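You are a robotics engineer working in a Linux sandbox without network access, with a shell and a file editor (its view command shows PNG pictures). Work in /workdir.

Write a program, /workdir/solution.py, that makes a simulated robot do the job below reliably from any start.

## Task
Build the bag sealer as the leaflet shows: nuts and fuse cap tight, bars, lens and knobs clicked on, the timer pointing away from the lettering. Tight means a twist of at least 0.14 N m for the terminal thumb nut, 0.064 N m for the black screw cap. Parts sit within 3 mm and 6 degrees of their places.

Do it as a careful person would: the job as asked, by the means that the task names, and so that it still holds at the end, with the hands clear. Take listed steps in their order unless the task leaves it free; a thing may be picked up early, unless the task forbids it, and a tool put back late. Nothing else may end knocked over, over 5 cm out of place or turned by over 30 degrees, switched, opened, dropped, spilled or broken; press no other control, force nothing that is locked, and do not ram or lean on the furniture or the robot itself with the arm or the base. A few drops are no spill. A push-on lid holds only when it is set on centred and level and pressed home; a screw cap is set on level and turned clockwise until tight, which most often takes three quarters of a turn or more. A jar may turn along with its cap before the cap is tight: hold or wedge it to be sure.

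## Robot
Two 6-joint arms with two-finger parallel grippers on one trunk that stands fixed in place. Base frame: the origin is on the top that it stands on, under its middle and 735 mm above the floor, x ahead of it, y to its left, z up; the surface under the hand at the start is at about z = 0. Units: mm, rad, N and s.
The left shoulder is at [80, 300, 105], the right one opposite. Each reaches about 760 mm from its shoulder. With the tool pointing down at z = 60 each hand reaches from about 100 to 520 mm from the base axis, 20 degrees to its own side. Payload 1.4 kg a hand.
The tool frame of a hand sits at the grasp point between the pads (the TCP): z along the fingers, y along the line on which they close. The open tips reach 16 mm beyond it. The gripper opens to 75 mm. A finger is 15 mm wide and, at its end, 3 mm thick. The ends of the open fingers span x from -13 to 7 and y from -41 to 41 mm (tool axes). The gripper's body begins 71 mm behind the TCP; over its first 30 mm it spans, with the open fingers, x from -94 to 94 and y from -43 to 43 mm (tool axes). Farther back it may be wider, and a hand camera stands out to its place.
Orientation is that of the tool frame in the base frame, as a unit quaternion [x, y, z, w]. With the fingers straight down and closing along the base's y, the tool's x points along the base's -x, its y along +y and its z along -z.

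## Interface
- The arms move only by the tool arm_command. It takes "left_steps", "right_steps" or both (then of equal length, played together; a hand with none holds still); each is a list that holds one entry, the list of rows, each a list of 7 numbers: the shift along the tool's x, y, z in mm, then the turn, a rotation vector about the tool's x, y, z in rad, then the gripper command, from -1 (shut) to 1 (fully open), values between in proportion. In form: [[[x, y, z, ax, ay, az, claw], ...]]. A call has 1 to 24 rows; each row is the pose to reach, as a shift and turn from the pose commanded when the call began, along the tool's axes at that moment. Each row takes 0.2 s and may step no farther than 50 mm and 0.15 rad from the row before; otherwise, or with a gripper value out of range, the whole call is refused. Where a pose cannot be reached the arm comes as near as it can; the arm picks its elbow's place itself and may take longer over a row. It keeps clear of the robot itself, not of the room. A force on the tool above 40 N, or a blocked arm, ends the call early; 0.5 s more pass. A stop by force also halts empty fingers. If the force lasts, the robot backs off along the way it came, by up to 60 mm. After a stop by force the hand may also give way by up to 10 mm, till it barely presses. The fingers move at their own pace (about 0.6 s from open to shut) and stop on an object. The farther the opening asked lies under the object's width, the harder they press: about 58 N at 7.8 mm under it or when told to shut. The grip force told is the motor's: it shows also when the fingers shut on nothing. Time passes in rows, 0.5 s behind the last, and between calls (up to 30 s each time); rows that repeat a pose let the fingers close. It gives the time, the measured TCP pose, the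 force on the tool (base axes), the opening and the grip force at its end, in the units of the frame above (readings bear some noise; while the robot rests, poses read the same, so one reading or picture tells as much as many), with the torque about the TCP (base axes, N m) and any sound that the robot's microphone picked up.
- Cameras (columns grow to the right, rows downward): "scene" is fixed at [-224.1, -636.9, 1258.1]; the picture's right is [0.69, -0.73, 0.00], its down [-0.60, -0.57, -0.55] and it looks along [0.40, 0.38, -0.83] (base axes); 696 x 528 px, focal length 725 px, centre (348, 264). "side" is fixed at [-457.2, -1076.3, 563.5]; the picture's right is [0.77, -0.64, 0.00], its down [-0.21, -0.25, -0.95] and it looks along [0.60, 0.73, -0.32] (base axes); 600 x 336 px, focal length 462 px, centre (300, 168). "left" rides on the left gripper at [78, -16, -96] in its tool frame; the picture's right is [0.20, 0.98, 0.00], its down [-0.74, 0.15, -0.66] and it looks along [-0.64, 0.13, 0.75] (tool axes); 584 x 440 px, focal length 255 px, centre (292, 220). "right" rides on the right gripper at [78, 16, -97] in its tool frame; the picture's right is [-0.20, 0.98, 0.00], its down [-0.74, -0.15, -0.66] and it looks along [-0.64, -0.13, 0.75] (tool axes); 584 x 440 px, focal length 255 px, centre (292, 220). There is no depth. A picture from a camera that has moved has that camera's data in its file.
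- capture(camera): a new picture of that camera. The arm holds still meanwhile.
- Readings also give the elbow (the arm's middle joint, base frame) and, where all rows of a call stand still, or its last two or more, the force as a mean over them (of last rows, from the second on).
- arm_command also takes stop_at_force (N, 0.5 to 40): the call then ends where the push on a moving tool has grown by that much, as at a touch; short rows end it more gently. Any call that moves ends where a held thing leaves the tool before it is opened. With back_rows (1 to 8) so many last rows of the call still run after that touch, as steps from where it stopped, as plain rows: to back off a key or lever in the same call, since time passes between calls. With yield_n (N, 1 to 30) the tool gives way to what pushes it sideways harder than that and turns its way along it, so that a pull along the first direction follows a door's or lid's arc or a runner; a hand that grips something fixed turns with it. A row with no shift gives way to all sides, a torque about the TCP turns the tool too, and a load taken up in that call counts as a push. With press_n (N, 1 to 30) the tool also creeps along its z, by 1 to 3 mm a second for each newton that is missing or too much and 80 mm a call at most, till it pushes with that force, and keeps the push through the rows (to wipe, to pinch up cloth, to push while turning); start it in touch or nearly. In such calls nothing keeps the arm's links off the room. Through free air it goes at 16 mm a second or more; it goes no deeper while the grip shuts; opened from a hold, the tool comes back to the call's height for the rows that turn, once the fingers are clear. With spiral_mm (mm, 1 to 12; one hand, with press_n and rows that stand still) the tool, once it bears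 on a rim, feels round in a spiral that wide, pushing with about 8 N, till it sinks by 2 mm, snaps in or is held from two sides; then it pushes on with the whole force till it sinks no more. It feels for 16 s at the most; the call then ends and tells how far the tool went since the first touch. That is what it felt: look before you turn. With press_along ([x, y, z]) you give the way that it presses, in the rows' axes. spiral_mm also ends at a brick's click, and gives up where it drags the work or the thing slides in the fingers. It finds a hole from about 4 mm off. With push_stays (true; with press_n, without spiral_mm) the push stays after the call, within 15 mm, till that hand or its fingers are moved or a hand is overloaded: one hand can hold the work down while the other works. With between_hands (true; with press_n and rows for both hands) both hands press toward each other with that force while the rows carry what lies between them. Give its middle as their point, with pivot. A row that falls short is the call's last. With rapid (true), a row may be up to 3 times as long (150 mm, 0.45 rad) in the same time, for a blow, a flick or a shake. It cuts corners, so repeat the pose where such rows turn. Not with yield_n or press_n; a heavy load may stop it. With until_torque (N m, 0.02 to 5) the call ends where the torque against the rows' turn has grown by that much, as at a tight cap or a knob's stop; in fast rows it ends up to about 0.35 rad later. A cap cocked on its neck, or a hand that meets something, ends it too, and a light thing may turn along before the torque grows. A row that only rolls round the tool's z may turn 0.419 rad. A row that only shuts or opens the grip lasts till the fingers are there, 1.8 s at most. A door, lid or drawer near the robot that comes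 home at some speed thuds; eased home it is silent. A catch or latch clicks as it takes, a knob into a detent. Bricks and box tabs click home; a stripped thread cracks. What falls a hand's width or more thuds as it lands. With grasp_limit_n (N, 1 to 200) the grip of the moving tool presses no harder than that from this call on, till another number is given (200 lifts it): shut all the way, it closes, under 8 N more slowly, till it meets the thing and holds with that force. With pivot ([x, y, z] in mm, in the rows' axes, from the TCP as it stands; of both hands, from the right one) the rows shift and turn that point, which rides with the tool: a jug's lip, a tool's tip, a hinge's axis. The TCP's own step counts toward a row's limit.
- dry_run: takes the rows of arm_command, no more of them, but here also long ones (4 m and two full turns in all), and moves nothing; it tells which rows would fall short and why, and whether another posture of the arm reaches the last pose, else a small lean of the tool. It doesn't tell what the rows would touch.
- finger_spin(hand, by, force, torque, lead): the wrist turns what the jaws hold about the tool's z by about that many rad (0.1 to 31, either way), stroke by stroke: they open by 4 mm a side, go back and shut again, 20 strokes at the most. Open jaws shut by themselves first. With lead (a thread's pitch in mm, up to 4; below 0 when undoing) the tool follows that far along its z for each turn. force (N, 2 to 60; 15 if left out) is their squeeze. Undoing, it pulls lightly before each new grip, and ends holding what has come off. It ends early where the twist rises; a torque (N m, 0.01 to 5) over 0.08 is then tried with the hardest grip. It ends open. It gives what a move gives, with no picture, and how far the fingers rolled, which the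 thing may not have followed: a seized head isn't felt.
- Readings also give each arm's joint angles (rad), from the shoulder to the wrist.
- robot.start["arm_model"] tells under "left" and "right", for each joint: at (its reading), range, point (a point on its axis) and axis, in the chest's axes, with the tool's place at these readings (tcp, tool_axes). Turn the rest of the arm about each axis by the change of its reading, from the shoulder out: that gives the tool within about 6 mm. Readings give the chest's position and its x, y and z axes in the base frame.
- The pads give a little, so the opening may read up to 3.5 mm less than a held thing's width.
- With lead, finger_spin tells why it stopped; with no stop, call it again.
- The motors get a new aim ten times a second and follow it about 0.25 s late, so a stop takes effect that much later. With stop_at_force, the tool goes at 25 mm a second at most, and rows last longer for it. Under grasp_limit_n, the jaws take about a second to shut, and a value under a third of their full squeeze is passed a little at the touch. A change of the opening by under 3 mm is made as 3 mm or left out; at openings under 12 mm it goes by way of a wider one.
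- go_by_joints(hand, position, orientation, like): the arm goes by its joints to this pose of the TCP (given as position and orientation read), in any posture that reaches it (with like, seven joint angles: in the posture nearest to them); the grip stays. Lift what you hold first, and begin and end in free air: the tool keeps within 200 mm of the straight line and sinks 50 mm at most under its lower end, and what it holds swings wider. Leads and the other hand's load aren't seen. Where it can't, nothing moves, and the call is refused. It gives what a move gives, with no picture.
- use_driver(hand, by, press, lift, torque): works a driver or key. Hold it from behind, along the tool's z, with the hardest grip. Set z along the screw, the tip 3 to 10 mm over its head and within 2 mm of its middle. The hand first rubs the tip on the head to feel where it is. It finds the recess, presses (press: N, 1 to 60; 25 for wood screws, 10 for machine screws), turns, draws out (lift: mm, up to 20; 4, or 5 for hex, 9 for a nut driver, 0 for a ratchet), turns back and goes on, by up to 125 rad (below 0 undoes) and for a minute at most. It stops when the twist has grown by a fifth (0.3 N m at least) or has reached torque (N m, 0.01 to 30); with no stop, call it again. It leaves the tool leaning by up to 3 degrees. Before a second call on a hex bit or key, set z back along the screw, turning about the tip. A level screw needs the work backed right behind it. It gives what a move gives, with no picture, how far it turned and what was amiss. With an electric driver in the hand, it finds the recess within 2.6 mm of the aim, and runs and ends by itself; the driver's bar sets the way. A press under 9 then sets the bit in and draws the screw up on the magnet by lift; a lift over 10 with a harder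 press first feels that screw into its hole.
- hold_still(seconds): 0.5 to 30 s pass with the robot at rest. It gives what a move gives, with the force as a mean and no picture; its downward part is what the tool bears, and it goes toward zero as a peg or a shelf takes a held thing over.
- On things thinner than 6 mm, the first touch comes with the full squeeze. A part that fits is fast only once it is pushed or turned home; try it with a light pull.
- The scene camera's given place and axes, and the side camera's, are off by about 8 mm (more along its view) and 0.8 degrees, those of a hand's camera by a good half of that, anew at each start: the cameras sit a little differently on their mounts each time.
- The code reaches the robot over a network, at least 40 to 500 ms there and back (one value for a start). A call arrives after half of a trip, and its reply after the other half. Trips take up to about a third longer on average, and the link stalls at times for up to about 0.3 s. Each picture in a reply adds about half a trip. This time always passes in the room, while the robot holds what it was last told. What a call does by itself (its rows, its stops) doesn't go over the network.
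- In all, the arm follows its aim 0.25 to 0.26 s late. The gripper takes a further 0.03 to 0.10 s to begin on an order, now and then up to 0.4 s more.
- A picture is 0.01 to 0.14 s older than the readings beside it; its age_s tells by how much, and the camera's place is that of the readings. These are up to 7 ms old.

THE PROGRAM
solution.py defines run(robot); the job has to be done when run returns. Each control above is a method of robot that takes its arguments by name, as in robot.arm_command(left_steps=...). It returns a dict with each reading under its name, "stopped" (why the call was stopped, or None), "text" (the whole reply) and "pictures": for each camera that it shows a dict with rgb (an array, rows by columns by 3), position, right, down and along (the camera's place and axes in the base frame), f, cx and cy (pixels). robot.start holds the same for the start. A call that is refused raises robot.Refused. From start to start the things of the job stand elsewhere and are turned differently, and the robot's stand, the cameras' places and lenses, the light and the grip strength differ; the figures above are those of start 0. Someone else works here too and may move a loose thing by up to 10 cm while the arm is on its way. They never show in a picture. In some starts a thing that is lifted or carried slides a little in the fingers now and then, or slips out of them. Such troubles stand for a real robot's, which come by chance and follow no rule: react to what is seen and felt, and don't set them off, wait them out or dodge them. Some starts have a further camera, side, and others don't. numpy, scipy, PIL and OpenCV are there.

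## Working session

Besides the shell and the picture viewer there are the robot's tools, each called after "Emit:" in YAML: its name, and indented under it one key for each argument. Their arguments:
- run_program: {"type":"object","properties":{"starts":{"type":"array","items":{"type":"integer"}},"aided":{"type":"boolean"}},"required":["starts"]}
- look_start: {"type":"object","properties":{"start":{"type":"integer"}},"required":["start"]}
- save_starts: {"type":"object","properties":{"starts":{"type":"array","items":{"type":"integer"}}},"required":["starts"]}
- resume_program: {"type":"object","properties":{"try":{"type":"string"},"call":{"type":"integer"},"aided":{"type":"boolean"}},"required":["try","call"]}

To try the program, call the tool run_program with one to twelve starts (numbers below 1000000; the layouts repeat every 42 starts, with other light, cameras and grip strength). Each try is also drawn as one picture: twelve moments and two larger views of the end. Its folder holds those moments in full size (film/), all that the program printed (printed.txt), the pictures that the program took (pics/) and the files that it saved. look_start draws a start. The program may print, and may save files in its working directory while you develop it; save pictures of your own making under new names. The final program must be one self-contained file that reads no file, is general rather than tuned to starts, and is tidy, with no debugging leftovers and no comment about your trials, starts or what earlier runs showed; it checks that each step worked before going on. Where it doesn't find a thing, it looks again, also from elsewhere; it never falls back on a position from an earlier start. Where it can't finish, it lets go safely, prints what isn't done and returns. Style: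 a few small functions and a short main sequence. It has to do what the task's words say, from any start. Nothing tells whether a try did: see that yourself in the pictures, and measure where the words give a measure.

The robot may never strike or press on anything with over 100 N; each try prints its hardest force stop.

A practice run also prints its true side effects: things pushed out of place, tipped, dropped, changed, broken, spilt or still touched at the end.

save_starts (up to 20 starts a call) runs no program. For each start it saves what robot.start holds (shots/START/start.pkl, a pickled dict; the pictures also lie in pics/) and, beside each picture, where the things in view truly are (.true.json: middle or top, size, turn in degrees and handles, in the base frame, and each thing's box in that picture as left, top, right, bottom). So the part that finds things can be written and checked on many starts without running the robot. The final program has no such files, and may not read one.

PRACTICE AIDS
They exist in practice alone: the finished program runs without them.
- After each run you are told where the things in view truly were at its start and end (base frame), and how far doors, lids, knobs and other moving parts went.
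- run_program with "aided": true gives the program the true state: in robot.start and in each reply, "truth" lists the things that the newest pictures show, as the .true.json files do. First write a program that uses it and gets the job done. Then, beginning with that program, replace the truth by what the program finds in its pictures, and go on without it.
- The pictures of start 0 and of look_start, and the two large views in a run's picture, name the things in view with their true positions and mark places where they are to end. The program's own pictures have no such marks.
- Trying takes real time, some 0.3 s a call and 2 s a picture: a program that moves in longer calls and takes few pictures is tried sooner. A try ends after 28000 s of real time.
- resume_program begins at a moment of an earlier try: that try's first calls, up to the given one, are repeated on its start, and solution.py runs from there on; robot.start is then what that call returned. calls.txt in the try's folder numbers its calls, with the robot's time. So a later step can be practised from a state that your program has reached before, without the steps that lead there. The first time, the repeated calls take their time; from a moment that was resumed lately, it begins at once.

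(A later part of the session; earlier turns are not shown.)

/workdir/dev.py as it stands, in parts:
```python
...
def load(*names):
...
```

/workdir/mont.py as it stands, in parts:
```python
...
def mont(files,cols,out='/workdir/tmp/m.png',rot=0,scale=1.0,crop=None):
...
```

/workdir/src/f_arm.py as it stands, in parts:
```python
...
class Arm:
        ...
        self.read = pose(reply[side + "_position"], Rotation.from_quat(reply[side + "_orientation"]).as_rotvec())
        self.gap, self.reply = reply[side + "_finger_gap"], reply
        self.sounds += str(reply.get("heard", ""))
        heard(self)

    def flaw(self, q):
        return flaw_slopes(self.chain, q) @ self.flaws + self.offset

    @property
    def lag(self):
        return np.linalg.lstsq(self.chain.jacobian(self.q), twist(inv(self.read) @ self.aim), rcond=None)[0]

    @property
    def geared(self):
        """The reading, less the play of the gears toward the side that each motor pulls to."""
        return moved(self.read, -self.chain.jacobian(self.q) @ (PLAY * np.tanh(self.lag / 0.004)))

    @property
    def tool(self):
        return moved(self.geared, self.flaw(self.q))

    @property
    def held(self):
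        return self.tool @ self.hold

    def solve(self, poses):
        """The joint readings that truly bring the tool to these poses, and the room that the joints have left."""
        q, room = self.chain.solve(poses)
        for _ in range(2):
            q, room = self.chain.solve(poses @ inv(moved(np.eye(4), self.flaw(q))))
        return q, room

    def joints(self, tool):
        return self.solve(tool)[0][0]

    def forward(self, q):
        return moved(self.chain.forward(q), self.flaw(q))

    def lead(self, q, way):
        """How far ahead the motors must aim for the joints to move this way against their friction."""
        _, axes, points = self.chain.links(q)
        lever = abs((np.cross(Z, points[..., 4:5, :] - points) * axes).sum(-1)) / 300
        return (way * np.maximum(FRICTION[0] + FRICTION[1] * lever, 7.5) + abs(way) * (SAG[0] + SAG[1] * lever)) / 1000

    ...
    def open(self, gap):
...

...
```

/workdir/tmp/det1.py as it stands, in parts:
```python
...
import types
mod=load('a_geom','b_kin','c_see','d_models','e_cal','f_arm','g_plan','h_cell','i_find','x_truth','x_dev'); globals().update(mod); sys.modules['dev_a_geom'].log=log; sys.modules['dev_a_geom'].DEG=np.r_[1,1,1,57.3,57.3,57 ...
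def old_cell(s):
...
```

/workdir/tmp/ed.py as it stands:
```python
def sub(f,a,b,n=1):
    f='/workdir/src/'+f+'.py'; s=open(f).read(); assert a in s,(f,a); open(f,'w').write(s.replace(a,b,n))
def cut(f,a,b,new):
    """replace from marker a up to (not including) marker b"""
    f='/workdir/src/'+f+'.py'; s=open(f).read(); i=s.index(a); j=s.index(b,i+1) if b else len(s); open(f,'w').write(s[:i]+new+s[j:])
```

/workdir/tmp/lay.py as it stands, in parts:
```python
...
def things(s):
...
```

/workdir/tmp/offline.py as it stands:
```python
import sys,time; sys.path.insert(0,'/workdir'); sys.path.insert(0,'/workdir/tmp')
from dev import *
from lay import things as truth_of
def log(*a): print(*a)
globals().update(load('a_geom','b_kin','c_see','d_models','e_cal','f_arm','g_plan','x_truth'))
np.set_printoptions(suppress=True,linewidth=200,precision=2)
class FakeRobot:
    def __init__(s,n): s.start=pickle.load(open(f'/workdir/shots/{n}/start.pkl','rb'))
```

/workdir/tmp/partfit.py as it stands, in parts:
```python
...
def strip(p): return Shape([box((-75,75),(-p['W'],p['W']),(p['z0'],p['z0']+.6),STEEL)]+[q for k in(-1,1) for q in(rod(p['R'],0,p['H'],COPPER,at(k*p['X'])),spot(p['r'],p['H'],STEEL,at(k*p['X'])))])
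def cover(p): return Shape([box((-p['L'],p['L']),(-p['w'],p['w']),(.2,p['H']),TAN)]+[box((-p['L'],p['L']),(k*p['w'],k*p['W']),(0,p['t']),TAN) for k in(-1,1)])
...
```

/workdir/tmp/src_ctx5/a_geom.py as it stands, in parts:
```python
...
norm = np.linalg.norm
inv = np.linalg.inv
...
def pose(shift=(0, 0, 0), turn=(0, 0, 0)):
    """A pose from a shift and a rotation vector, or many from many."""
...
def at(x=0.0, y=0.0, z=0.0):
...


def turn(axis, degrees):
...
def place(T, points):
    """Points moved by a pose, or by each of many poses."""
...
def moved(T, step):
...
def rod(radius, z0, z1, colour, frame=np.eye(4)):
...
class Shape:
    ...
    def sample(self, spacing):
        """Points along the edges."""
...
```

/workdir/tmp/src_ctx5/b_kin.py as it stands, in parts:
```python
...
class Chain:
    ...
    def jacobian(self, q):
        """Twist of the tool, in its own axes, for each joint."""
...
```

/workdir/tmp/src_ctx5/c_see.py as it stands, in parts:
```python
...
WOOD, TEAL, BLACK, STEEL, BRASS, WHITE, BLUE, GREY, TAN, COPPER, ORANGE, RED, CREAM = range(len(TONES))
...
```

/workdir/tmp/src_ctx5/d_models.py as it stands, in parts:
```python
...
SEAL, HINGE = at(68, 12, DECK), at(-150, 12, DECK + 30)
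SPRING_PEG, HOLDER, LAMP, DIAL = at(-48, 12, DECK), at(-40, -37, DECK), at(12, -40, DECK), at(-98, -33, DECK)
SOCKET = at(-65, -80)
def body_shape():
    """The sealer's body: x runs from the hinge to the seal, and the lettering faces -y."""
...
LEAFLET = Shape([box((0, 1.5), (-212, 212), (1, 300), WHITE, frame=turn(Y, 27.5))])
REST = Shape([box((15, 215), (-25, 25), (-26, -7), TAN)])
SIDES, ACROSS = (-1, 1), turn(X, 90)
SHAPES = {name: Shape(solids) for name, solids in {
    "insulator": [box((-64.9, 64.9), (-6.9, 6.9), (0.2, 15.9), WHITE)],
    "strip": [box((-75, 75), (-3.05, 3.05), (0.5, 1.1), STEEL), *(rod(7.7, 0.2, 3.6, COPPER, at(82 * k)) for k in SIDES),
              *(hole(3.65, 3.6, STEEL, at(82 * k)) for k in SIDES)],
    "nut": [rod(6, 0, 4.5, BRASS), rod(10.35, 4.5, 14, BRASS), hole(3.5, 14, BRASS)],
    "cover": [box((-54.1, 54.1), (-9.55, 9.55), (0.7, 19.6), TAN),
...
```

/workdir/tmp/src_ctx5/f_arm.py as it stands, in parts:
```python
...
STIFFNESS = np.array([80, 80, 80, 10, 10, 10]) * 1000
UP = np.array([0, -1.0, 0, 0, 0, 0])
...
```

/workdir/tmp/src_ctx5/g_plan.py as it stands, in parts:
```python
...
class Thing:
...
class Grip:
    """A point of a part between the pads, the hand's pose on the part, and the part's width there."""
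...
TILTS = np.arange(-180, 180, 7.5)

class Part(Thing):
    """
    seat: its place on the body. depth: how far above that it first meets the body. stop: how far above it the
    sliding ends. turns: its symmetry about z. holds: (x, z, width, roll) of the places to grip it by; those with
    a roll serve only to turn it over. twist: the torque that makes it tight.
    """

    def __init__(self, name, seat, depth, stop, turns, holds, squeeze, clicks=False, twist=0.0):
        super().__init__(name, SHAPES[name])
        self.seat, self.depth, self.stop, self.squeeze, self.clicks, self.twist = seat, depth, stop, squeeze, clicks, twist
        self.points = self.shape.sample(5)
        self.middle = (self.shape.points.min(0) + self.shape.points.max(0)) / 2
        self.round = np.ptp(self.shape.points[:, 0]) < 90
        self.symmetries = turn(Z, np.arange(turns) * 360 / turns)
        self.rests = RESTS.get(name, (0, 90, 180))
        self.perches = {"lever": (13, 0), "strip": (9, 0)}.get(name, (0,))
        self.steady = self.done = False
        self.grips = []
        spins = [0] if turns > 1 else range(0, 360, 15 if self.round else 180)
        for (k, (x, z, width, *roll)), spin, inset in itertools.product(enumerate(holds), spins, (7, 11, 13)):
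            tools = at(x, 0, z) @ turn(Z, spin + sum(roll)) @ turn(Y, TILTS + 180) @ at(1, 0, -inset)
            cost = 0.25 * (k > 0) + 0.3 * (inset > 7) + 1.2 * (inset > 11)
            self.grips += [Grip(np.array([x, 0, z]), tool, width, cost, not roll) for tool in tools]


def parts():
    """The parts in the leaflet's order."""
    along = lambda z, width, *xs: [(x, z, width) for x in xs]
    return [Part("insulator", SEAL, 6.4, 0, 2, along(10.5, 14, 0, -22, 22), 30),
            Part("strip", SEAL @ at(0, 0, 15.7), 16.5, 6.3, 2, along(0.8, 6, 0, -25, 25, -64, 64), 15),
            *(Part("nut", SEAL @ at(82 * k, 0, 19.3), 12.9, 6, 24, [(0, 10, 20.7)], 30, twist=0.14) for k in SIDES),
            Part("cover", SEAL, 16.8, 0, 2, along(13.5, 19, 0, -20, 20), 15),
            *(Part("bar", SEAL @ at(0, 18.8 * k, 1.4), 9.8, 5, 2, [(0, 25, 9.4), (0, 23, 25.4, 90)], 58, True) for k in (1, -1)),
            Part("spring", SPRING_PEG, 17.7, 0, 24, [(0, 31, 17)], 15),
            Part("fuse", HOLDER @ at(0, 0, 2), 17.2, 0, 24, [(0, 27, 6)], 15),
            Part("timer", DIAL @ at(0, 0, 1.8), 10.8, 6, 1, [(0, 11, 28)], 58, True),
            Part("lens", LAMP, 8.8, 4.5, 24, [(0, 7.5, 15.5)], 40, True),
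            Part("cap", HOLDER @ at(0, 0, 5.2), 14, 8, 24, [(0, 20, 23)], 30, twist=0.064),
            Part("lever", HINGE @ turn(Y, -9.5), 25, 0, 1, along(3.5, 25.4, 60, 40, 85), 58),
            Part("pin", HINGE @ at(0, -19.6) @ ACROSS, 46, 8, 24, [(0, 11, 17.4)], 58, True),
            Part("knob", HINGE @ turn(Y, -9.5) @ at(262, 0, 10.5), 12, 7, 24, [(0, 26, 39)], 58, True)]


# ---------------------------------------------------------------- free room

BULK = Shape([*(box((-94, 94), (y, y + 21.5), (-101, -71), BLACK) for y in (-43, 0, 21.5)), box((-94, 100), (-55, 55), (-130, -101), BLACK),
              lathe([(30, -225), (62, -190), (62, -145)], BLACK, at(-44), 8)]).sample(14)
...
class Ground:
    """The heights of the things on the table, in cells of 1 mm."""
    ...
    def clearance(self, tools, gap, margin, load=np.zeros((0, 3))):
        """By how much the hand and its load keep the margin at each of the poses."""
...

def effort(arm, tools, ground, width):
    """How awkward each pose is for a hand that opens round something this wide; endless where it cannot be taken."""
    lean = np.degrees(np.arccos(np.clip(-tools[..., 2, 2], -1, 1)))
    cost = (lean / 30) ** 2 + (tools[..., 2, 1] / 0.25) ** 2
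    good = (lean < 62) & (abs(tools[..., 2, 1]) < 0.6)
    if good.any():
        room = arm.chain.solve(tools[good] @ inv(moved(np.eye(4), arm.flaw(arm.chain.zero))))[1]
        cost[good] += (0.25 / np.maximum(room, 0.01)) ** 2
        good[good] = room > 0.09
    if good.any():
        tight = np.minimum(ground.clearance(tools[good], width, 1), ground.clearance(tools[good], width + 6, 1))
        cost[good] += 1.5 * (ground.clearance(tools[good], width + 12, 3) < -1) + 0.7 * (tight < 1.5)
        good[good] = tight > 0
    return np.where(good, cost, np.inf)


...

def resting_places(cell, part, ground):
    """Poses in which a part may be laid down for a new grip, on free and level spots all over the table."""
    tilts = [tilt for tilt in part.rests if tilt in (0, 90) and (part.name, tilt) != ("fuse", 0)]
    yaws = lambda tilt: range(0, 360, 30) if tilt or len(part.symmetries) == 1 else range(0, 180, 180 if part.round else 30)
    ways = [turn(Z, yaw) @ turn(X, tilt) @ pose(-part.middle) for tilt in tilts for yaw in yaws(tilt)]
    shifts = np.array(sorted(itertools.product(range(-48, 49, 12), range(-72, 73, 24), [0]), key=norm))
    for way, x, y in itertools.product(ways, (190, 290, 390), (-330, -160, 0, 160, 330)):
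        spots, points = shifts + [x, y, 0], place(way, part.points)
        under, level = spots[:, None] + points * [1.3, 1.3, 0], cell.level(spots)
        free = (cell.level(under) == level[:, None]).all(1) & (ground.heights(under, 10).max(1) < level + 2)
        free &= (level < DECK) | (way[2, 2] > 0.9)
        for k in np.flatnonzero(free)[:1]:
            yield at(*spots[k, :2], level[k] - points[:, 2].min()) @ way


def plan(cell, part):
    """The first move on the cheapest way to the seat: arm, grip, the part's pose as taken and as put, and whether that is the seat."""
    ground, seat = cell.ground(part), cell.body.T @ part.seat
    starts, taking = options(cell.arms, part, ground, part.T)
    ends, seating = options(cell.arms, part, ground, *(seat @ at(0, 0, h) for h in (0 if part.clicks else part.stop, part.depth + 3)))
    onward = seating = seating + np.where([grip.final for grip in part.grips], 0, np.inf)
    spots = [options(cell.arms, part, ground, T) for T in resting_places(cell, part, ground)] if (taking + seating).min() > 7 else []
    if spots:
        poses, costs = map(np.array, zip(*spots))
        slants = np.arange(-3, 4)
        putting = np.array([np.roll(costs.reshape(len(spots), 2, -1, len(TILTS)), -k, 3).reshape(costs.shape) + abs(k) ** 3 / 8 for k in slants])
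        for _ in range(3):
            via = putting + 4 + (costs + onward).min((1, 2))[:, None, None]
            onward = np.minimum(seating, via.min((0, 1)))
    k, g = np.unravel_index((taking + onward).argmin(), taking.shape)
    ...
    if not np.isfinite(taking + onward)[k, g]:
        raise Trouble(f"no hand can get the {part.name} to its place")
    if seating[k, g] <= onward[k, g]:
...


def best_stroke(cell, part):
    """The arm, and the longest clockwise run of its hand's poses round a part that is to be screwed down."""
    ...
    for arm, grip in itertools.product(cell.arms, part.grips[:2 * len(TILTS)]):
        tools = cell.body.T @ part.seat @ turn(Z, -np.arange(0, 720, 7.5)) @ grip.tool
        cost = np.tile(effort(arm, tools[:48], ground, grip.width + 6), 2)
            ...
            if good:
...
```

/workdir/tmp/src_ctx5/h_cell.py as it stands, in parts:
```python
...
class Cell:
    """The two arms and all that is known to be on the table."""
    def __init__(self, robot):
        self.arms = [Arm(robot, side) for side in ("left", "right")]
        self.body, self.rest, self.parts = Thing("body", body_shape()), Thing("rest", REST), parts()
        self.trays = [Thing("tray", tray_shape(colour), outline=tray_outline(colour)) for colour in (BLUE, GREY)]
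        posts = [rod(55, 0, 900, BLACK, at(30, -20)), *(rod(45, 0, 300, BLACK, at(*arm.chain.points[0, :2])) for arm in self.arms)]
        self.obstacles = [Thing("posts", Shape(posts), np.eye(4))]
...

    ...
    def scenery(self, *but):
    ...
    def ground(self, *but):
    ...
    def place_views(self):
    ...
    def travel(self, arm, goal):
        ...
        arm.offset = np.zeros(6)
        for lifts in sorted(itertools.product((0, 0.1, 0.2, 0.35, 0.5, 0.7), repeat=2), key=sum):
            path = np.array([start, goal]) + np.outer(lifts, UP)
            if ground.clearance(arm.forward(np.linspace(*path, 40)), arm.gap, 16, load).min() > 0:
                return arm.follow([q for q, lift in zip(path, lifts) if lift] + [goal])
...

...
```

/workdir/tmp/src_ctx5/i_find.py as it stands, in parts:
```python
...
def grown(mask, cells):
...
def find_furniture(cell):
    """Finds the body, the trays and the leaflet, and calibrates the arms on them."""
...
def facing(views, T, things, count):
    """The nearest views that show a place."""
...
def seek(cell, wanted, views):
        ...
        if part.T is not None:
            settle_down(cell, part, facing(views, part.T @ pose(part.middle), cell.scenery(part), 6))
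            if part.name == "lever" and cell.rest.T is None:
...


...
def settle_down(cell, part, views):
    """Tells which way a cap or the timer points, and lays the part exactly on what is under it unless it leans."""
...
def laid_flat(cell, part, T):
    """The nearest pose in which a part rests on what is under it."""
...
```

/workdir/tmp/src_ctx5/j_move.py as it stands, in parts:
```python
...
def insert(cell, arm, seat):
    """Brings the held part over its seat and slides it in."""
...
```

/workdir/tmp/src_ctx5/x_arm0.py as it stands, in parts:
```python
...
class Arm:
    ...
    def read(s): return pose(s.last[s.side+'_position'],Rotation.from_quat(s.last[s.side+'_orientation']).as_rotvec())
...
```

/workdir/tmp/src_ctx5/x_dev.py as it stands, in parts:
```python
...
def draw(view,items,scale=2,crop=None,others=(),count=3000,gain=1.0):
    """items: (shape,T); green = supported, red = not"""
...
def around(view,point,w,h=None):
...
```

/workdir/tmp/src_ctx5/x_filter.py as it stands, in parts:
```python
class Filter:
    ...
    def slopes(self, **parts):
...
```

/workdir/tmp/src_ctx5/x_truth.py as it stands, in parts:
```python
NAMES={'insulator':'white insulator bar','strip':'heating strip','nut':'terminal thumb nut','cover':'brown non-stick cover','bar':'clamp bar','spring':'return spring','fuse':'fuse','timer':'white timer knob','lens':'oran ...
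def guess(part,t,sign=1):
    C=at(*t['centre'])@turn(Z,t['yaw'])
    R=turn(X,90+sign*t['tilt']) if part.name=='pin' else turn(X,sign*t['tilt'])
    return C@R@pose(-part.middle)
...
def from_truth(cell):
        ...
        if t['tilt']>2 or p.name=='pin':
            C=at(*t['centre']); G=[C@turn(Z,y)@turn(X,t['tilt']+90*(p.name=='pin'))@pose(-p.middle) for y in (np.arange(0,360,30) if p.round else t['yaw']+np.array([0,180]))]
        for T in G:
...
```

```bash
cd /workdir; python3 - <<'E'
exec(open('/workdir/tmp/ed.py').read())
cut('g_plan','class Part(Thing):','        self.points = self.shape.sample(5)','''class Part(Thing):
    """
    seat: its place on its base. depth: how far above that it first meets the base. stop: how far above it the
    sliding ends. turns: its symmetry about z. holds: (x, z, width, roll) of the places to grip it by; those with
    a roll serve only to turn it over. twist: the torque that makes it tight.
    """

    def __init__(self, name, base, seat, depth, stop, turns, holds, squeeze, clicks=False, twist=0.0):
        super().__init__(name, SHAPES[name])
        self.base, self.seat, self.depth, self.stop = base, seat, depth, stop
        self.squeeze, self.clicks, self.twist = squeeze, clicks, twist
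''')
cut('g_plan','''

def parts():''','''

# ---------------------------------------------------------------- free room''','''
    @property
    def goal(self):
        return self.base.T @ self.seat

    def ends(self, z):
        """The points at this height that have to be in place: one for a round part, else two."""
        return np.array([(0, 0, z)] if self.round else [(-60, 0, z), (60, 0, z)])


def parts(body):
    """The parts in the leaflet's order."""
    along = lambda z, width, *xs: [(x, z, width) for x in xs]
    lever = Part("lever", body, HINGE @ turn(Y, -9.5), 25, 0, 1, along(3.5, 25.4, 60, 40, 85), 58)
    return [Part("insulator", body, SEAL, 6.4, 0, 2, along(10.5, 14, 0, -22, 22), 30),
            Part("strip", body, SEAL @ at(0, 0, 15.7), 16.5, 8, 2, along(0.8, 6, 0, -25, 25), 15),
            *(Part("nut", body, SEAL @ at(82 * k, 0, 19.3), 12.9, 6, 24, [(0, 10, 20.7)], 30, twist=0.14) for k in SIDES),
            Part("cover", body, SEAL, 16.8, 0, 2, along(13.5, 19, 0, -20, 20), 15),
            *(Part("bar", body, SEAL @ at(0, 18.8 * k, 1.4), 9.8, 5, 2, [(0, 25, 9.4), (0, 23, 25.4, 90)], 58, True) for k in (1, -1)),
            Part("spring", body, SPRING_PEG, 17.7, 0, 24, [(0, 31, 17)], 15),
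            Part("fuse", body, HOLDER, 19.2, 4, 24, [(0, 27, 6)], 15),
            Part("timer", body, DIAL @ at(0, 0, 1.8), 10.8, 5, 1, [(0, 11, 28)], 58, True),
            Part("lens", body, LAMP, 8.8, 3.5, 24, [(0, 7.5, 15.5)], 40, True),
            Part("cap", body, HOLDER @ at(0, 0, 5.2), 27, 6, 24, [(0, 20, 23)], 30, twist=0.064),
            lever,
            Part("pin", body, HINGE @ at(0, -19.6) @ ACROSS, 46, 0, 24, [(0, 11, 17.4)], 58),
            Part("knob", lever, at(262, 0, 10.5), 12, 6, 24, [(0, 26, 39)], 58, True)]
''')
cut('g_plan','def effort(','def resting_places','''def effort(arm, tools, ground, width, push=0):
    """How awkward each pose is for a hand that opens round something this wide, and pushes down; endless where it cannot."""
    lean = np.degrees(np.arccos(np.clip(-tools[..., 2, 2], -1, 1)))
    cost = (lean / 30) ** 2 + (tools[..., 2, 1] / 0.25) ** 2
    good = (lean < 62) & (abs(tools[..., 2, 1]) < 0.6)
    if good.any():
        q, room = arm.chain.solve(tools[good] @ inv(moved(np.eye(4), arm.flaw(arm.chain.zero))))
        if push:
            strain = -push * (tools[good][:, 2:3, :3] @ arm.chain.jacobian(q)[:, :3])[:, 0] / STIFFNESS
            room = np.minimum(room, arm.chain.solve(arm.chain.forward(q + strain))[1] + 0.06)
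            cost[good] += (norm(strain[:, 3:], axis=1) / 0.2) ** 4
        cost[good] += (0.25 / np.maximum(room, 0.01)) ** 2
        good[good] = room > 0.09
    if good.any():
        tight = np.minimum(ground.clearance(tools[good], width, 1), ground.clearance(tools[good], width + 6, 1))
        cost[good] += 1.5 * (ground.clearance(tools[good], width + 12, 3) < -1) + 0.7 * (tight < 1.5)
        good[good] = tight > 0
    return np.where(good, cost, np.inf)


def options(arms, part, ground, *places):
    """For each arm and grip: which of the part's symmetric poses suits best at all of the places (pose, push), and its cost."""
    tools = part.symmetries @ np.array([grip.tool for grip in part.grips])[:, None]
    widths, cost = np.array([grip.width for grip in part.grips]), np.zeros((2, *tools.shape[:2]))
    for (k, arm), (T, push), width in itertools.product(enumerate(arms), places, set(widths)):
        cost[k, widths == width] += effort(arm, T @ tools[widths == width], ground, width, push) / len(places)
    return places[0][0] @ part.symmetries[cost.argmin(2)], cost.min(2) + [grip.cost for grip in part.grips]


''')
cut('g_plan','    ground, seat = cell.ground(part)','    onward = seating =','''    ground = cell.ground(part)
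    starts, taking = options(cell.arms, part, ground, (part.T, 0))
    home = (part.goal, 28) if part.clicks else (part.goal @ at(0, 0, part.stop), 0)
    ends, seating = options(cell.arms, part, ground, home, (part.goal @ at(0, 0, part.depth + 3), 0))
''')
sub('g_plan','options(cell.arms, part, ground, T) for T','options(cell.arms, part, ground, (T, 0)) for T')
sub('g_plan','tools = cell.body.T @ part.seat @ turn(Z','tools = part.goal @ turn(Z')
sub('h_cell','''        self.body, self.rest, self.parts = Thing("body", body_shape()), Thing("rest", REST), parts()
''','''        self.body, self.rest = Thing("body", body_shape()), Thing("rest", REST)
        self.parts = parts(self.body)
''')
sub('h_cell','rod(55, 0, 900, BLACK, at(30, -20))','rod(55, 0, 110, BLACK, at(30, -20))')
sub('h_cell','''        for lifts in sorted(itertools.product((0, 0.1, 0.2, 0.35, 0.5, 0.7), repeat=2), key=sum):
            path = np.array([start, goal]) + np.outer(lifts, UP)
            if ground.clearance(arm.forward(np.linspace(*path, 40)), arm.gap, 16, load).min() > 0:''','''        for margin, lifts in itertools.product((16, 6), sorted(itertools.product((0, 0.1, 0.2, 0.35, 0.5, 0.7), repeat=2), key=sum)):
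            path = np.array([start, goal]) + np.outer(lifts, UP)
            if ground.clearance(arm.forward(np.linspace(*path, 40)), arm.gap, margin, load).min() > 0:''')
E
cat > tmp/cover.py <<'E'
exec(open('/workdir/tmp/offline.py').read())
mod=load('a_geom','b_kin','c_see','d_models','e_cal','f_arm','g_plan','h_cell','i_find','j_move','x_truth'); globals().update(mod); M=sys.modules['dev_a_geom']; M.heard=lambda a:None; LINES=[]; M.log=lambda *a:LINES.append(' '.join(map(str,a)))
def fake(s):
    c=Cell(FakeRobot(s)); TT=truth_of(s); get=lambda n:[t for t in TT if t['name']==n]; flat=lambda t:at(*t['centre'][:2])@turn(Z,t['yaw'])
    c.body.T=flat(get('sealer body')[0])
    for tr,n in zip(c.trays,('sealer parts tray','sealer fittings tray')):
        tr.T=flat(get(n)[0]) if get(n) else None
    if c.trays[0].T is None: t=get(NAMES['strip'])[0]; c.trays[0].T=at(*t['centre'][:2])@turn(Z,t['yaw'] if t['yaw']<0 else t['yaw']-180)@at(0,-32)
    if c.trays[1].T is None:
        L=[t['centre'][:2] for n in('knob','timer','lens','bar','cap') for t in get(NAMES[n])]; f=get('fuse'); c.trays[1].T=at(*f[0]['centre'][:2])@turn(Z,-90)@inv(SOCKET) if f else at(*np.median(L,0))@turn(Z,-90)
    seen={}
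    for p in c.parts:
        k=seen[p.name]=seen.get(p.name,-1)+1; L=get(NAMES[p.name])
        p.T=guess(p,L[k]) if len(L)>k else c.trays[1].T@SOCKET@at(0,0,6) if p.name=='fuse' else None
        if p.T is not None and p.name not in('fuse',) and L[k]['tilt'] in (0,90): p.T=laid_flat(c,p,p.T)
        if p.name=='lever': c.rest.T=p.T
    return c
if sys.argv[0].endswith('cover.py'):
  for s in map(int,sys.argv[1:]):
    c=fake(s); out=[]; t0=time.time()
    for p in c.parts:
        if p.T is not None:
          try:
            steps=[]
            for n in range(4):
                arm,grip,p.T,goal,final=plan(c,p); cost=[float(x) for x in __import__('re').findall(r'take (\S+) on (\S+)',LINES[-1])[0]]
                steps.append('%s%.0f/%.0f'%(arm.side[0],*cost)); p.T=goal if final else laid_flat(c,p,goal)
                if final: break
            if len(steps)>1 or sum(cost)>7: out.append(p.name+':'+'>'.join(steps))
            if p.twist: a,g,tools=best_stroke(c,p); out+=['%s-stroke %d'%(p.name,len(tools)*7.5)]*(len(tools)<20)
          except Trouble as e: out.append('!!%s(%s)'%(p.name,LINES[-1].split('take')[1].split('contact')[0].strip()))
        p.T=p.goal
    print(s,'%.0fs'%(time.time()-t0),' '.join(out),flush=True)
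E
(python3 tmp/cover.py $(seq 0 20) > tmp/o1.txt 2>&1 & python3 tmp/cover.py $(seq 21 41) > tmp/o2.txt 2>&1; wait); cat tmp/o1.txt tmp/o2.txt | cut -c1-230
```

```text
0 16s cap:r4/11>r2/3
1 18s cap:r0/9>r2/3
2 14s !!bar(inf on inf direct inf spots 49) pin:r5/9>r0/3
3 6s !!bar(inf on inf direct inf spots 46)
4 16s nut:l9/7>r0/1
5 22s cap:r4/3 pin:r6/8
6 5s 
7 33s nut:l8/2 bar:r0/6>l1/2 bar:r0/6>l1/2 cap:r4/6 lever:l2/6>r0/1 knob:r2/8
8 5s 
9 35s lens:r5/12>l1/1 cap:r0/9>r2/3 pin:r4/4
10 40s !!nut(inf on inf direct inf spots 184) !!bar(inf on inf direct inf spots 48) lens:r4/25>l3/13>r1/1
11 70s timer:r0/6>l0/1 cap:r5/4 pin:r0/12>r0/6
12 29s nut:l0/10>l2/4 !!pin(inf on inf direct inf spots 159)
13 22s cap:r2/10>r3/3
14 23s nut:l5/4 !!pin(inf on inf direct inf spots 157)
15 14s cap:r0/9>r2/3
16 5s 
17 14s cap:r1/10>r3/3
18 23s cap:r0/10>r2/3 pin:r3/6
19 11s !!pin(inf on inf direct inf spots 149)
20 12s !!pin(inf on inf direct inf spots 161)
21 49s timer:r0/6>l0/1 pin:r0/10>l2/2
22 26s cap:r0/10>r2/3 lever:l1/6>r0/1 !!pin(inf on inf direct inf spots 163)
23 5s 
24 24s !!bar(inf on inf direct inf spots 47) cap:r0/9>r2/3 !!pin(inf on inf direct inf spots 154)
25 6s !!bar(inf on inf direct inf spots 55)
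26 17s cap:r2/8>l0/1
27 19s bar:r0/6>l1/2 bar:r0/6>l1/2 pin:r0/7>r1/2 knob:r0/7>l1/2
28 27s nut:l3/4 cap:r4/5
29 35s nut:l9/2 cap:r0/9>r2/3 pin:r2/8
30 17s !!bar(inf on inf direct inf spots 44) cap:r2/11>l2/4
31 59s nut:l4/4 timer:r0/6>l1/1 pin:r0/7
32 45s timer:r0/6>l1/1 !!pin(inf on inf direct inf spots 156)
33 19s !!cap(inf on inf direct inf spots 162) !!pin(inf on inf direct inf spots 137)
34 15s !!bar(inf on inf direct inf spots 54) !!pin(inf on inf direct inf spots 162)
35 23s nut:l4/4 !!pin(inf on inf direct inf spots 157)
36 5s 
37 22s cap:r4/6 pin:r1/11>r0/6
38 11s pin:r5/4
39 21s nut:l5/3 cap:r0/9>r2/3
40 11s pin:r3/9>r0/3
41 37s lens:r4/21>r3/12>l0/1 cap:r3/4 !!pin(inf on inf direct inf spots 152)
```

```bash
cd /workdir; cat > tmp/why.py <<'E'
exec(open('/workdir/tmp/cover.py').read())
import PIL
ims=[]
for arg in sys.argv[1:]:
    s,name=arg.split(':'); s=int(s); c=fake(s)
    for p in c.parts:
        if p.name==name:
            g=c.ground(p); tools=(p.T@p.symmetries@np.array([q.tool for q in p.grips])[:,None]); W=np.array([q.width for q in p.grips])
            t=[t for t in truth_of(s) if t['name']==NAMES[name]]; print(s,name,place(p.T,p.middle),p.T[:3,2],[(x['centre'],x['tilt'],x['yaw']) for x in t])
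            for w in set(W):
                U=tools[W==w].reshape(-1,4,4); lean=np.degrees(np.arccos(-U[:,2,2])); ok=(lean<62)&(abs(U[:,2,1])<.6); U=U[ok]
                if not len(U): continue
                cl=np.minimum(g.clearance(U,w,1),g.clearance(U,w+6,1)); room=np.max([a.chain.solve(U)[1] for a in c.arms],0)
                print('   w',w,len(U),'reach',(room>.09).sum(),'best clear %.1f'%cl.max(),'best clear in reach %.1f'%cl[room>.09].max() if (room>.09).any() else '')
            m=place(p.T,p.middle)[:2]-Ground.corner; H=c.ground().grown[0]; x,y=m.astype(int)
            im=cv2.applyColorMap(np.clip(np.pad(H,100)[x+10:x+190,y+10:y+190][::-1,::-1]*8,0,255).astype(np.uint8),cv2.COLORMAP_TURBO); im=cv2.resize(im,None,fx=1.5,fy=1.5); cv2.putText(im,arg,(2,14),0,.5,(255,255,255)); ims.append(im[...,::-1])
        if p.T is not None and p.name!=name: pass
        if c.parts.index(p)<[q.name for q in c.parts].index(name): p.T=p.goal
mont(ims,5)
E
python3 tmp/why.py 2:bar 3:bar 10:nut 12:pin 14:pin 19:pin 20:pin 33:cap 35:pin 41:pin | cut -c1-200
```

```text
2 bar [ 405. -320.   21.] [0. 0. 1.] [([405.0, -320.0, 21.0], 0, -90.0), ([358.0, -323.0, 13.0], 98, 63.0)]
   w 9.4 102 reach 84 best clear 21.2 best clear in reach 21.2
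   w 25.4 102 reach 31 best clear 19.2 best clear in reach 19.2
2 bar [ 358. -323.   13.] [ 0.88 -0.45 -0.14] [([405.0, -320.0, 21.0], 0, -90.0), ([358.0, -323.0, 13.0], 98, 63.0)]
   w 25.4 102 reach 36 best clear 2.0 best clear in reach 1.3
3 bar [ 392. -184.   13.] [ 0.99  0.03 -0.14] [([392.0, -184.0, 13.0], 98, 92.0), ([453.0, -170.0, 21.0], 0, -90.0)]
   w 25.4 102 reach 33 best clear 2.1 best clear in reach 2.1
3 bar [ 453. -170.   21.] [0. 0. 1.] [([392.0, -184.0, 13.0], 98, 92.0), ([453.0, -170.0, 21.0], 0, -90.0)]
   w 9.4 102 reach 76 best clear 21.2 best clear in reach 21.2
   w 25.4 102 reach 27 best clear 19.2 best clear in reach 19.2
10 nut [256.   309.    13.07] [0. 0. 1.] [([256.0, 309.0, 13.0], 0, 52.0), ([494.0, 374.0, 9.0], 28, -164.0)]
   w 20.7 1218 reach 749 best clear 4.5 best clear in reach 4.5
10 nut [494. 374.   9.] [-0.13  0.45  0.88] [([256.0, 309.0, 13.0], 0, 52.0), ([494.0, 374.0, 9.0], 28, -164.0)]
   w 20.7 1125 reach 507 best clear 2.0 best clear in reach -0.0
12 pin [ 337.   -327.      8.77] [-0.26  0.97  0.  ] [([337.0, -327.0, 15.0], 0, -165.0)]
   w 17.4 486 reach 365 best clear -1.0 best clear in reach -1.0
14 pin [ 282.   -369.      8.77] [ 1.   -0.03  0.  ] [([282.0, -369.0, 9.0], 0, 88.0)]
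   w 17.4 486 reach 165 best clear -1.7 best clear in reach -1.7
19 pin [ 249. -313.   15.] [ 0.1   0.02 -0.99] [([249.0, -313.0, 15.0], 96, -77.0)]
   w 17.4 1188 reach 727 best clear -18.9 best clear in reach -18.9
20 pin [ 232. -408.    9.] [ 0.11 -0.91 -0.39] [([232.0, -408.0, 9.0], 23, 7.0)]
   w 17.4 486 reach 311 best clear -10.6 best clear in reach -10.6
33 cap [176.   -65.    11.64] [ 1. -0.  0.] [([176.0, -65.0, 12.0], 90, 90.0)]
   w 23 486 reach 371 best clear -0.0 best clear in reach -1.9
35 pin [ 261. -277.   14.] [-0.7   0.47 -0.53] [([261.0, -277.0, 14.0], 32, -124.0)]
   w 17.4 651 reach 384 best clear -5.7 best clear in reach -5.7
41 pin [ 504.   -339.      8.77] [-0.21  0.98  0.  ] [([504.0, -339.0, 9.0], 90, -168.0)]
   w 17.4 480 reach 242 best clear -1.7 best clear in reach -3.1/workdir/tmp/why.py:11: RuntimeWarning: invalid value encountered in arccos
  U=tools[W==w].reshape(-1,4,4); lean=np.degrees(np.arccos(-U[:,2,2])); ok=(lean<62)&(abs(U[:,2,1])<.6); U=U[ok]
```

View /workdir/tmp/m.png

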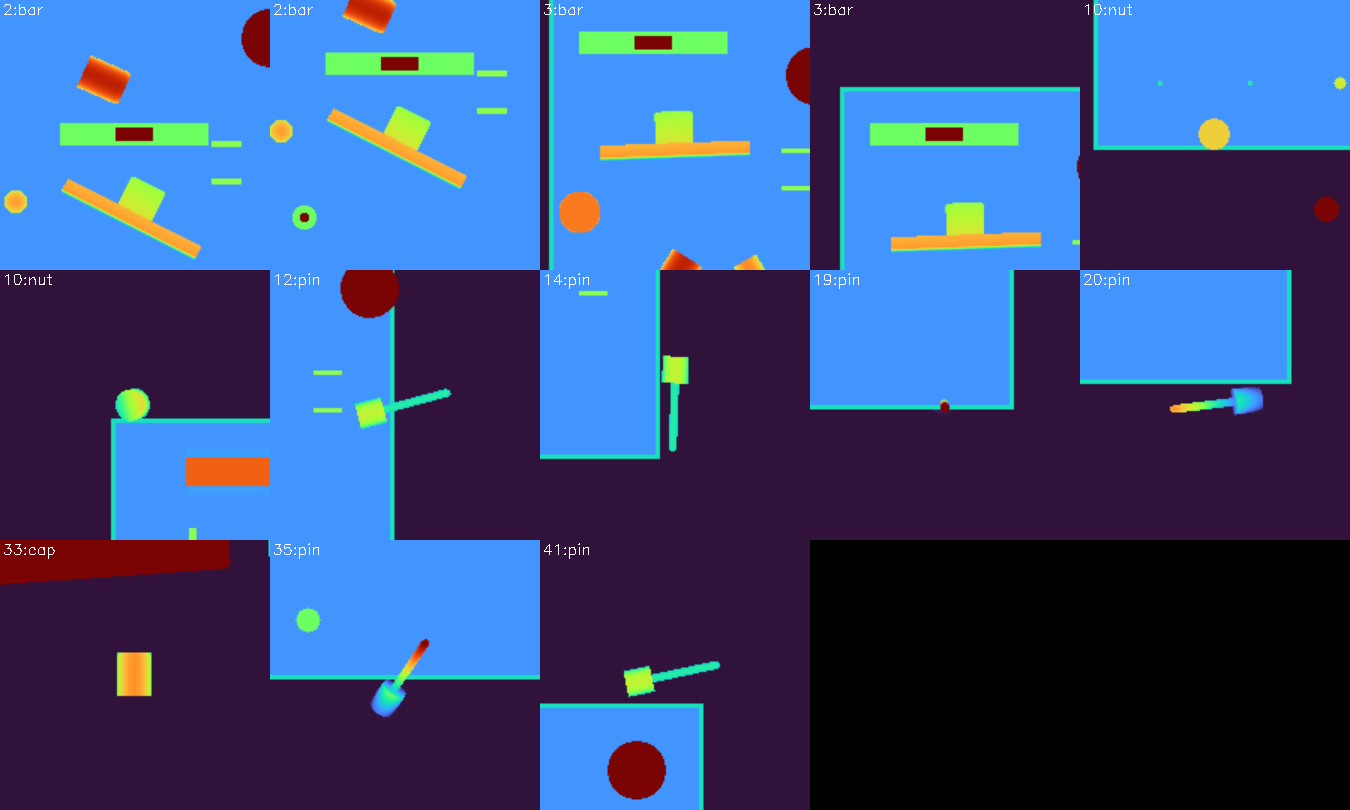

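```bash
cd /workdir; python3 - <<'E'
exec(open('/workdir/tmp/ed.py').read())
cut('g_plan','class Part(Thing):','        self.points = self.shape.sample(5)','''class Part(Thing):
    """
    seat: its place on its base. depth: how far above that it first meets the base. stop: how far above it the
    sliding ends. turns: its symmetry about z. holds: (x, z, width) of the places to grip it by; those with a
    turn of the hand added serve only to lay it down anew. twist: the torque that makes it tight.
    """

    def __init__(self, name, base, seat, depth, stop, turns, holds, squeeze, clicks=False, twist=0.0):
        super().__init__(name, SHAPES[name])
        self.base, self.seat, self.depth, self.stop = base, seat, depth, stop
        self.squeeze, self.clicks, self.twist = squeeze, clicks, twist
''')
cut('g_plan','        for (k, (x, z, width, *roll))','    @property\n    def goal','''        for (k, (x, z, width, *spare)), spin, inset in itertools.product(enumerate(holds), spins, (7, 11, 13)):
            tools = at(x, 0, z) @ turn(Z, spin) @ (*spare, np.eye(4))[0] @ turn(Y, TILTS + 180) @ at(1, 0, -inset)
            cost = 0.25 * (k > 0) + 0.3 * (inset > 7) + 1.2 * (inset > 11) + len(spare)
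            self.grips += [Grip(np.array([x, 0, z]), tool, width, cost, not spare) for tool in tools]

''')
sub('g_plan','(0, 23, 25.4, 90)','(0, 23, 25.4, turn(Z, 90))')
sub('g_plan','[(0, 20, 23)], 30','[(0, 20, 23), (0, 15, 29.7, ACROSS)], 30')
sub('g_plan','[(0, 11, 17.4)], 58','[(0, 11, 17.4), (0, -12, 5.4, turn(Z, 0))], 58')
sub('g_plan','''+ 0.7 * (tight < 1.5)
        good[good] = tight > 0''','''+ 0.7 * (tight < 1.5) + (tight < 0) * (8 - 4 * tight)
        good[good] = tight > -3''')
sub('g_plan','slants = np.arange(-3, 4)','slants = np.arange(-5, 6) if part.name == "bar" else np.arange(-3, 4)')
sub('x_truth',"R=turn(X,90+sign*t['tilt']) if","R=turn(X,90) if")
sub('x_truth',"t['tilt']+90*(p.name=='pin')","90 if p.name=='pin' else t['tilt']")
s=open('tmp/cover.py').read().replace("p.name not in('fuse',)","p.name not in('fuse','pin')"); open('tmp/cover.py','w').write(s)
E
(python3 tmp/cover.py 2 3 10 12 14 19 20 22 > tmp/o1.txt 2>&1 & python3 tmp/cover.py 24 25 30 32 33 34 35 41 > tmp/o2.txt 2>&1; wait); cat tmp/o1.txt tmp/o2.txt | cut -c1-230
```

```text
2 7s bar:r11/19>r0/2
3 6s bar:r4/22>l1/2
10 37s nut:l19/3 !!bar(inf on inf direct inf spots 48) lens:r4/25>l3/13>r1/1
12 30s nut:l0/10>l2/4 pin:r1/7
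14 30s nut:l5/4 pin:r6/12>l2/2
19 19s pin:r0/8>r1/3
20 19s pin:r3/8>l1/1
22 51s cap:r0/9>r2/3 lever:l1/6>r0/1 pin:r3/7>r0/1
24 57s bar:r5/28>r1/2 cap:r0/9>r2/3 pin:r2/7>r0/2
25 6s !!bar(inf on inf direct inf spots 55)
30 39s bar:r6/19>r0/2 cap:r2/11>l2/4
32 49s timer:r0/6>l1/1 pin:r3/6
33 31s cap:l2/10>l2/3
34 21s bar:r5/29>r0/4 pin:r0/7>l1/2
35 28s nut:l4/4 pin:r4/6
41 66s lens:r4/21>r3/12>l0/1 cap:r3/4 pin:r2/11>l4/2
```

```bash
cd /workdir; python3 - <<'E'
exec(open('/workdir/tmp/ed.py').read())
sub('g_plan','if tilt in (0, 90) and','if tilt < 100 and')
sub('g_plan','+ abs(k) ** 3 / 8 for k in slants])','+ 3.4 * abs(k / slants[-1]) ** 3 for k in slants])')
E
(python3 tmp/cover.py 2 3 10 > tmp/o1.txt 2>&1 & python3 tmp/cover.py 24 25 30 34 > tmp/o2.txt 2>&1; wait); cat tmp/o1.txt tmp/o2.txt | cut -c1-230
sed -i "s/sys.modules\['dev_a_geom'\].log=log;/sys.modules['dev_a_geom'].log=log; sys.modules['dev_a_geom'].heard=lambda a:None;/" tmp/det1.py
python3 - <<'E'
exec(open('/workdir/tmp/ed.py').read())
sub('i_find','''            settle_down(cell, part, facing(views, part.T @ pose(part.middle), cell.scenery(part), 6))''','''            settle_down(cell, part, facing(views, part.T @ pose(part.middle), cell.scenery(part), 6) or views[:1])''')
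E
(python3 tmp/det1.py 1 2 3 7 > tmp/o1.txt 2>&1 & python3 tmp/det1.py 9 10 12 16 > tmp/o2.txt 2>&1; wait); cat tmp/o1.txt tmp/o2.txt | grep -E "^(RES|BODY|TIME|calib|  way|Trace|[A-Za-z]*Error)" | cut -c1-150 | grep -v "way body" | head -120
```

```text
2 9s bar:r5/15>r0/2
3 8s bar:r4/16>l1/2
10 53s nut:l19/3 bar:r3/25>r6/12>r0/2 lens:r4/25>l3/13>r1/1
24 69s bar:r5/16>r1/2 cap:r0/9>r2/3 pin:r2/7>r0/2
25 13s bar:r3/25>r7/12>r1/2
30 43s bar:r4/15>r0/2 cap:r2/11>l2/4
34 26s bar:r5/17>r0/4 pin:r0/7>l1/2
calibrated 0.7108644337743455
calibrated 0.755150334926908
  way tray ['0.573', '0.487']
  way tray ['0.633', '0.575']
TIME 1 15.772903680801392 40.77534770965576
BODY [-12.95   1.24] yaw 0.3 trays [-91, -90]
RES spring NOT FOUND [[259.0, 378.0, 27.0]]
calibrated 0.7361111308104066
calibrated 0.751308215776344
  way tray ['0.537', '0.495']
  way tray ['0.592', '0.553']
TIME 2 15.825557708740234 40.21687388420105
BODY [11.09 -1.69] yaw 0.1 trays [-90, -90]
RES bar [ 4.76 -4.07 -8.31] tilt 11/98 dyaw -1
RES spring NOT FOUND [[259.0, 236.0, 27.0]]
calibrated 0.7031075362503598
calibrated 0.7510692762487082
  way tray ['0.535', '0.474']
  way tray ['0.594', '0.548']
TIME 3 19.547974586486816 49.323537826538086
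BODY [3.02 1.9 ] yaw 0.0 trays [-90, -90]
RES insulator [ 159.95 -423.84   11.49] tilt 79/0 dyaw 179
RES spring NOT FOUND [[139.0, 406.0, 21.0]]
RES timer [-0.91 -0.48  0.12] tilt 0/0 dyaw 9
calibrated 0.7129757842493653
calibrated 0.7732471054682166
  way tray ['0.595', '0.520']
  way tray ['0.603', '0.557']
TIME 7 18.72626566886902 38.965577840805054
BODY [-0.53  0.78] yaw -0.1 trays [-90, -91]
RES spring [ 267.62 -383.58  -18.86] tilt 77/0 dyaw 27
calibrated 0.7386531833270735
calibrated 0.7781708788591972
  way tray ['0.588', '0.508']
  way tray ['0.607', '0.547']
TIME 9 16.15196466445923 37.830419063568115
BODY [-4.84 -0.61] yaw 0.0 trays [-90, -90]
RES spring NOT FOUND [[200.0, 322.0, 21.0]]
calibrated 0.7082332027359878
calibrated 0.7402017212312169
  way tray ['0.529', '0.501']
  way tray ['0.634', '0.589']
TIME 10 15.111867427825928 41.37700581550598
BODY [ 1.   -6.33] yaw -1.1 trays [-91, -90]
RES nut [ 7.1  -0.31 -0.16] tilt 26/28 dyaw -107
RES spring NOT FOUND [[206.0, 234.0, 21.0]]
RES lens [-4.04 -5.14  0.28] tilt 0/180 dyaw -57
calibrated 0.7108907154691515
calibrated 0.7582428626512254
  way tray ['0.583', '0.513']
  way tray ['0.599', '0.552']
TIME 12 18.763638496398926 46.096853494644165
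BODY [-11.35  -5.57] yaw -0.1 trays [-90, -90]
RES spring NOT FOUND [[212.0, 321.0, 21.0]]
RES fuse [-1.38 -2.29 -1.46] tilt 8/0 dyaw -1
RES timer [-0.85 -1.26 -0.87] tilt 6/0 dyaw 9
RES cap [-1.65 -0.99 -2.51] tilt 90/90 dyaw -90
RES pin [-0.59 -1.72 -4.35] tilt 0/0 dyaw 1
RES knob [ 0.25 -2.65 -5.43] tilt 1/0 dyaw -23
calibrated 0.7150778244279425
calibrated 0.7649865621596829
  way tray ['0.608', '0.524']
  way tray ['0.596', '0.548']
TIME 16 19.573550701141357 54.467883825302124
BODY [-4.06  2.79] yaw 0.1 trays [-90, -81]
RES spring NOT FOUND [[118.0, 243.0, 21.0]]
```

```bash
cd /workdir; cat > tmp/cells.py <<'E'
exec(open('/workdir/tmp/det1.py').read())
def cell_of(s,fresh=False):
    c,V=old_cell(s); f=f'/workdir/tmp/cell{s}.pkl'
    if fresh or not os.path.exists(f):
        find_furniture(c); pickle.dump(([a.flaws for a in c.arms],c.body.T,[t.T for t in c.trays],c.obstacles[-1].T),open(f,'wb'))
    else:
        fl,c.body.T,tr,lf=pickle.load(open(f,'rb'))
        for a,x in zip(c.arms,fl): a.flaws=x
        for t,T in zip(c.trays,tr): t.T=T
        c.obstacles.append(Thing('leaflet',LEAFLET,lf)); c.place_views()
    for v in V: v.T=moved(v.read,v.slopes@v.arm.flaws)@v.arm.mount
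    b=[t for t in truth_of(s) if t['name']=='sealer body'][0]; c.shift=np.r_[c.body.T[:2,3]-b['centre'][:2],0]
    return c,V
if sys.argv[0].endswith('cells.py'):
    for s in sys.argv[1:]: cell_of(int(s),True)
E
(python3 tmp/cells.py 1 2 3 7 > tmp/o1.txt 2>&1 & python3 tmp/cells.py 9 10 12 16 > tmp/o2.txt 2>&1; wait)
cat > tmp/sp1.py <<'E'
exec(open('/workdir/tmp/cells.py').read())
ims=[]
for s in (1,3,9,16):
    c,V=cell_of(s); t=[t for t in truth_of(s) if t['name']=='return spring'][0]; m=np.array(t['centre'])+c.shift
    W=facing(c.views,pose(m),[],4)+[v for v in V if v.tag=='return spring']
    for v in W: ims.append(draw(v,[],3,around(v,m,40)))
    ims+=[ims[-1]*0]*(6-len(W))
mont(ims,6)
E
python3 tmp/sp1.py; grep -h "tray " tmp/o2.txt | tail -4; python3 -c "
import sys; sys.path.insert(0,'tmp')
from lay import things
print([(t['name'],t['centre'],t['yaw']) for t in things(16) if 'tray' in t['name']])"
```

```text
tray 0.73 [366. 394.] -90
tray 0.88 [ 358. -286.] -81
  way tray ['0.608', '0.524']
  way tray ['0.596', '0.548']
[]
```

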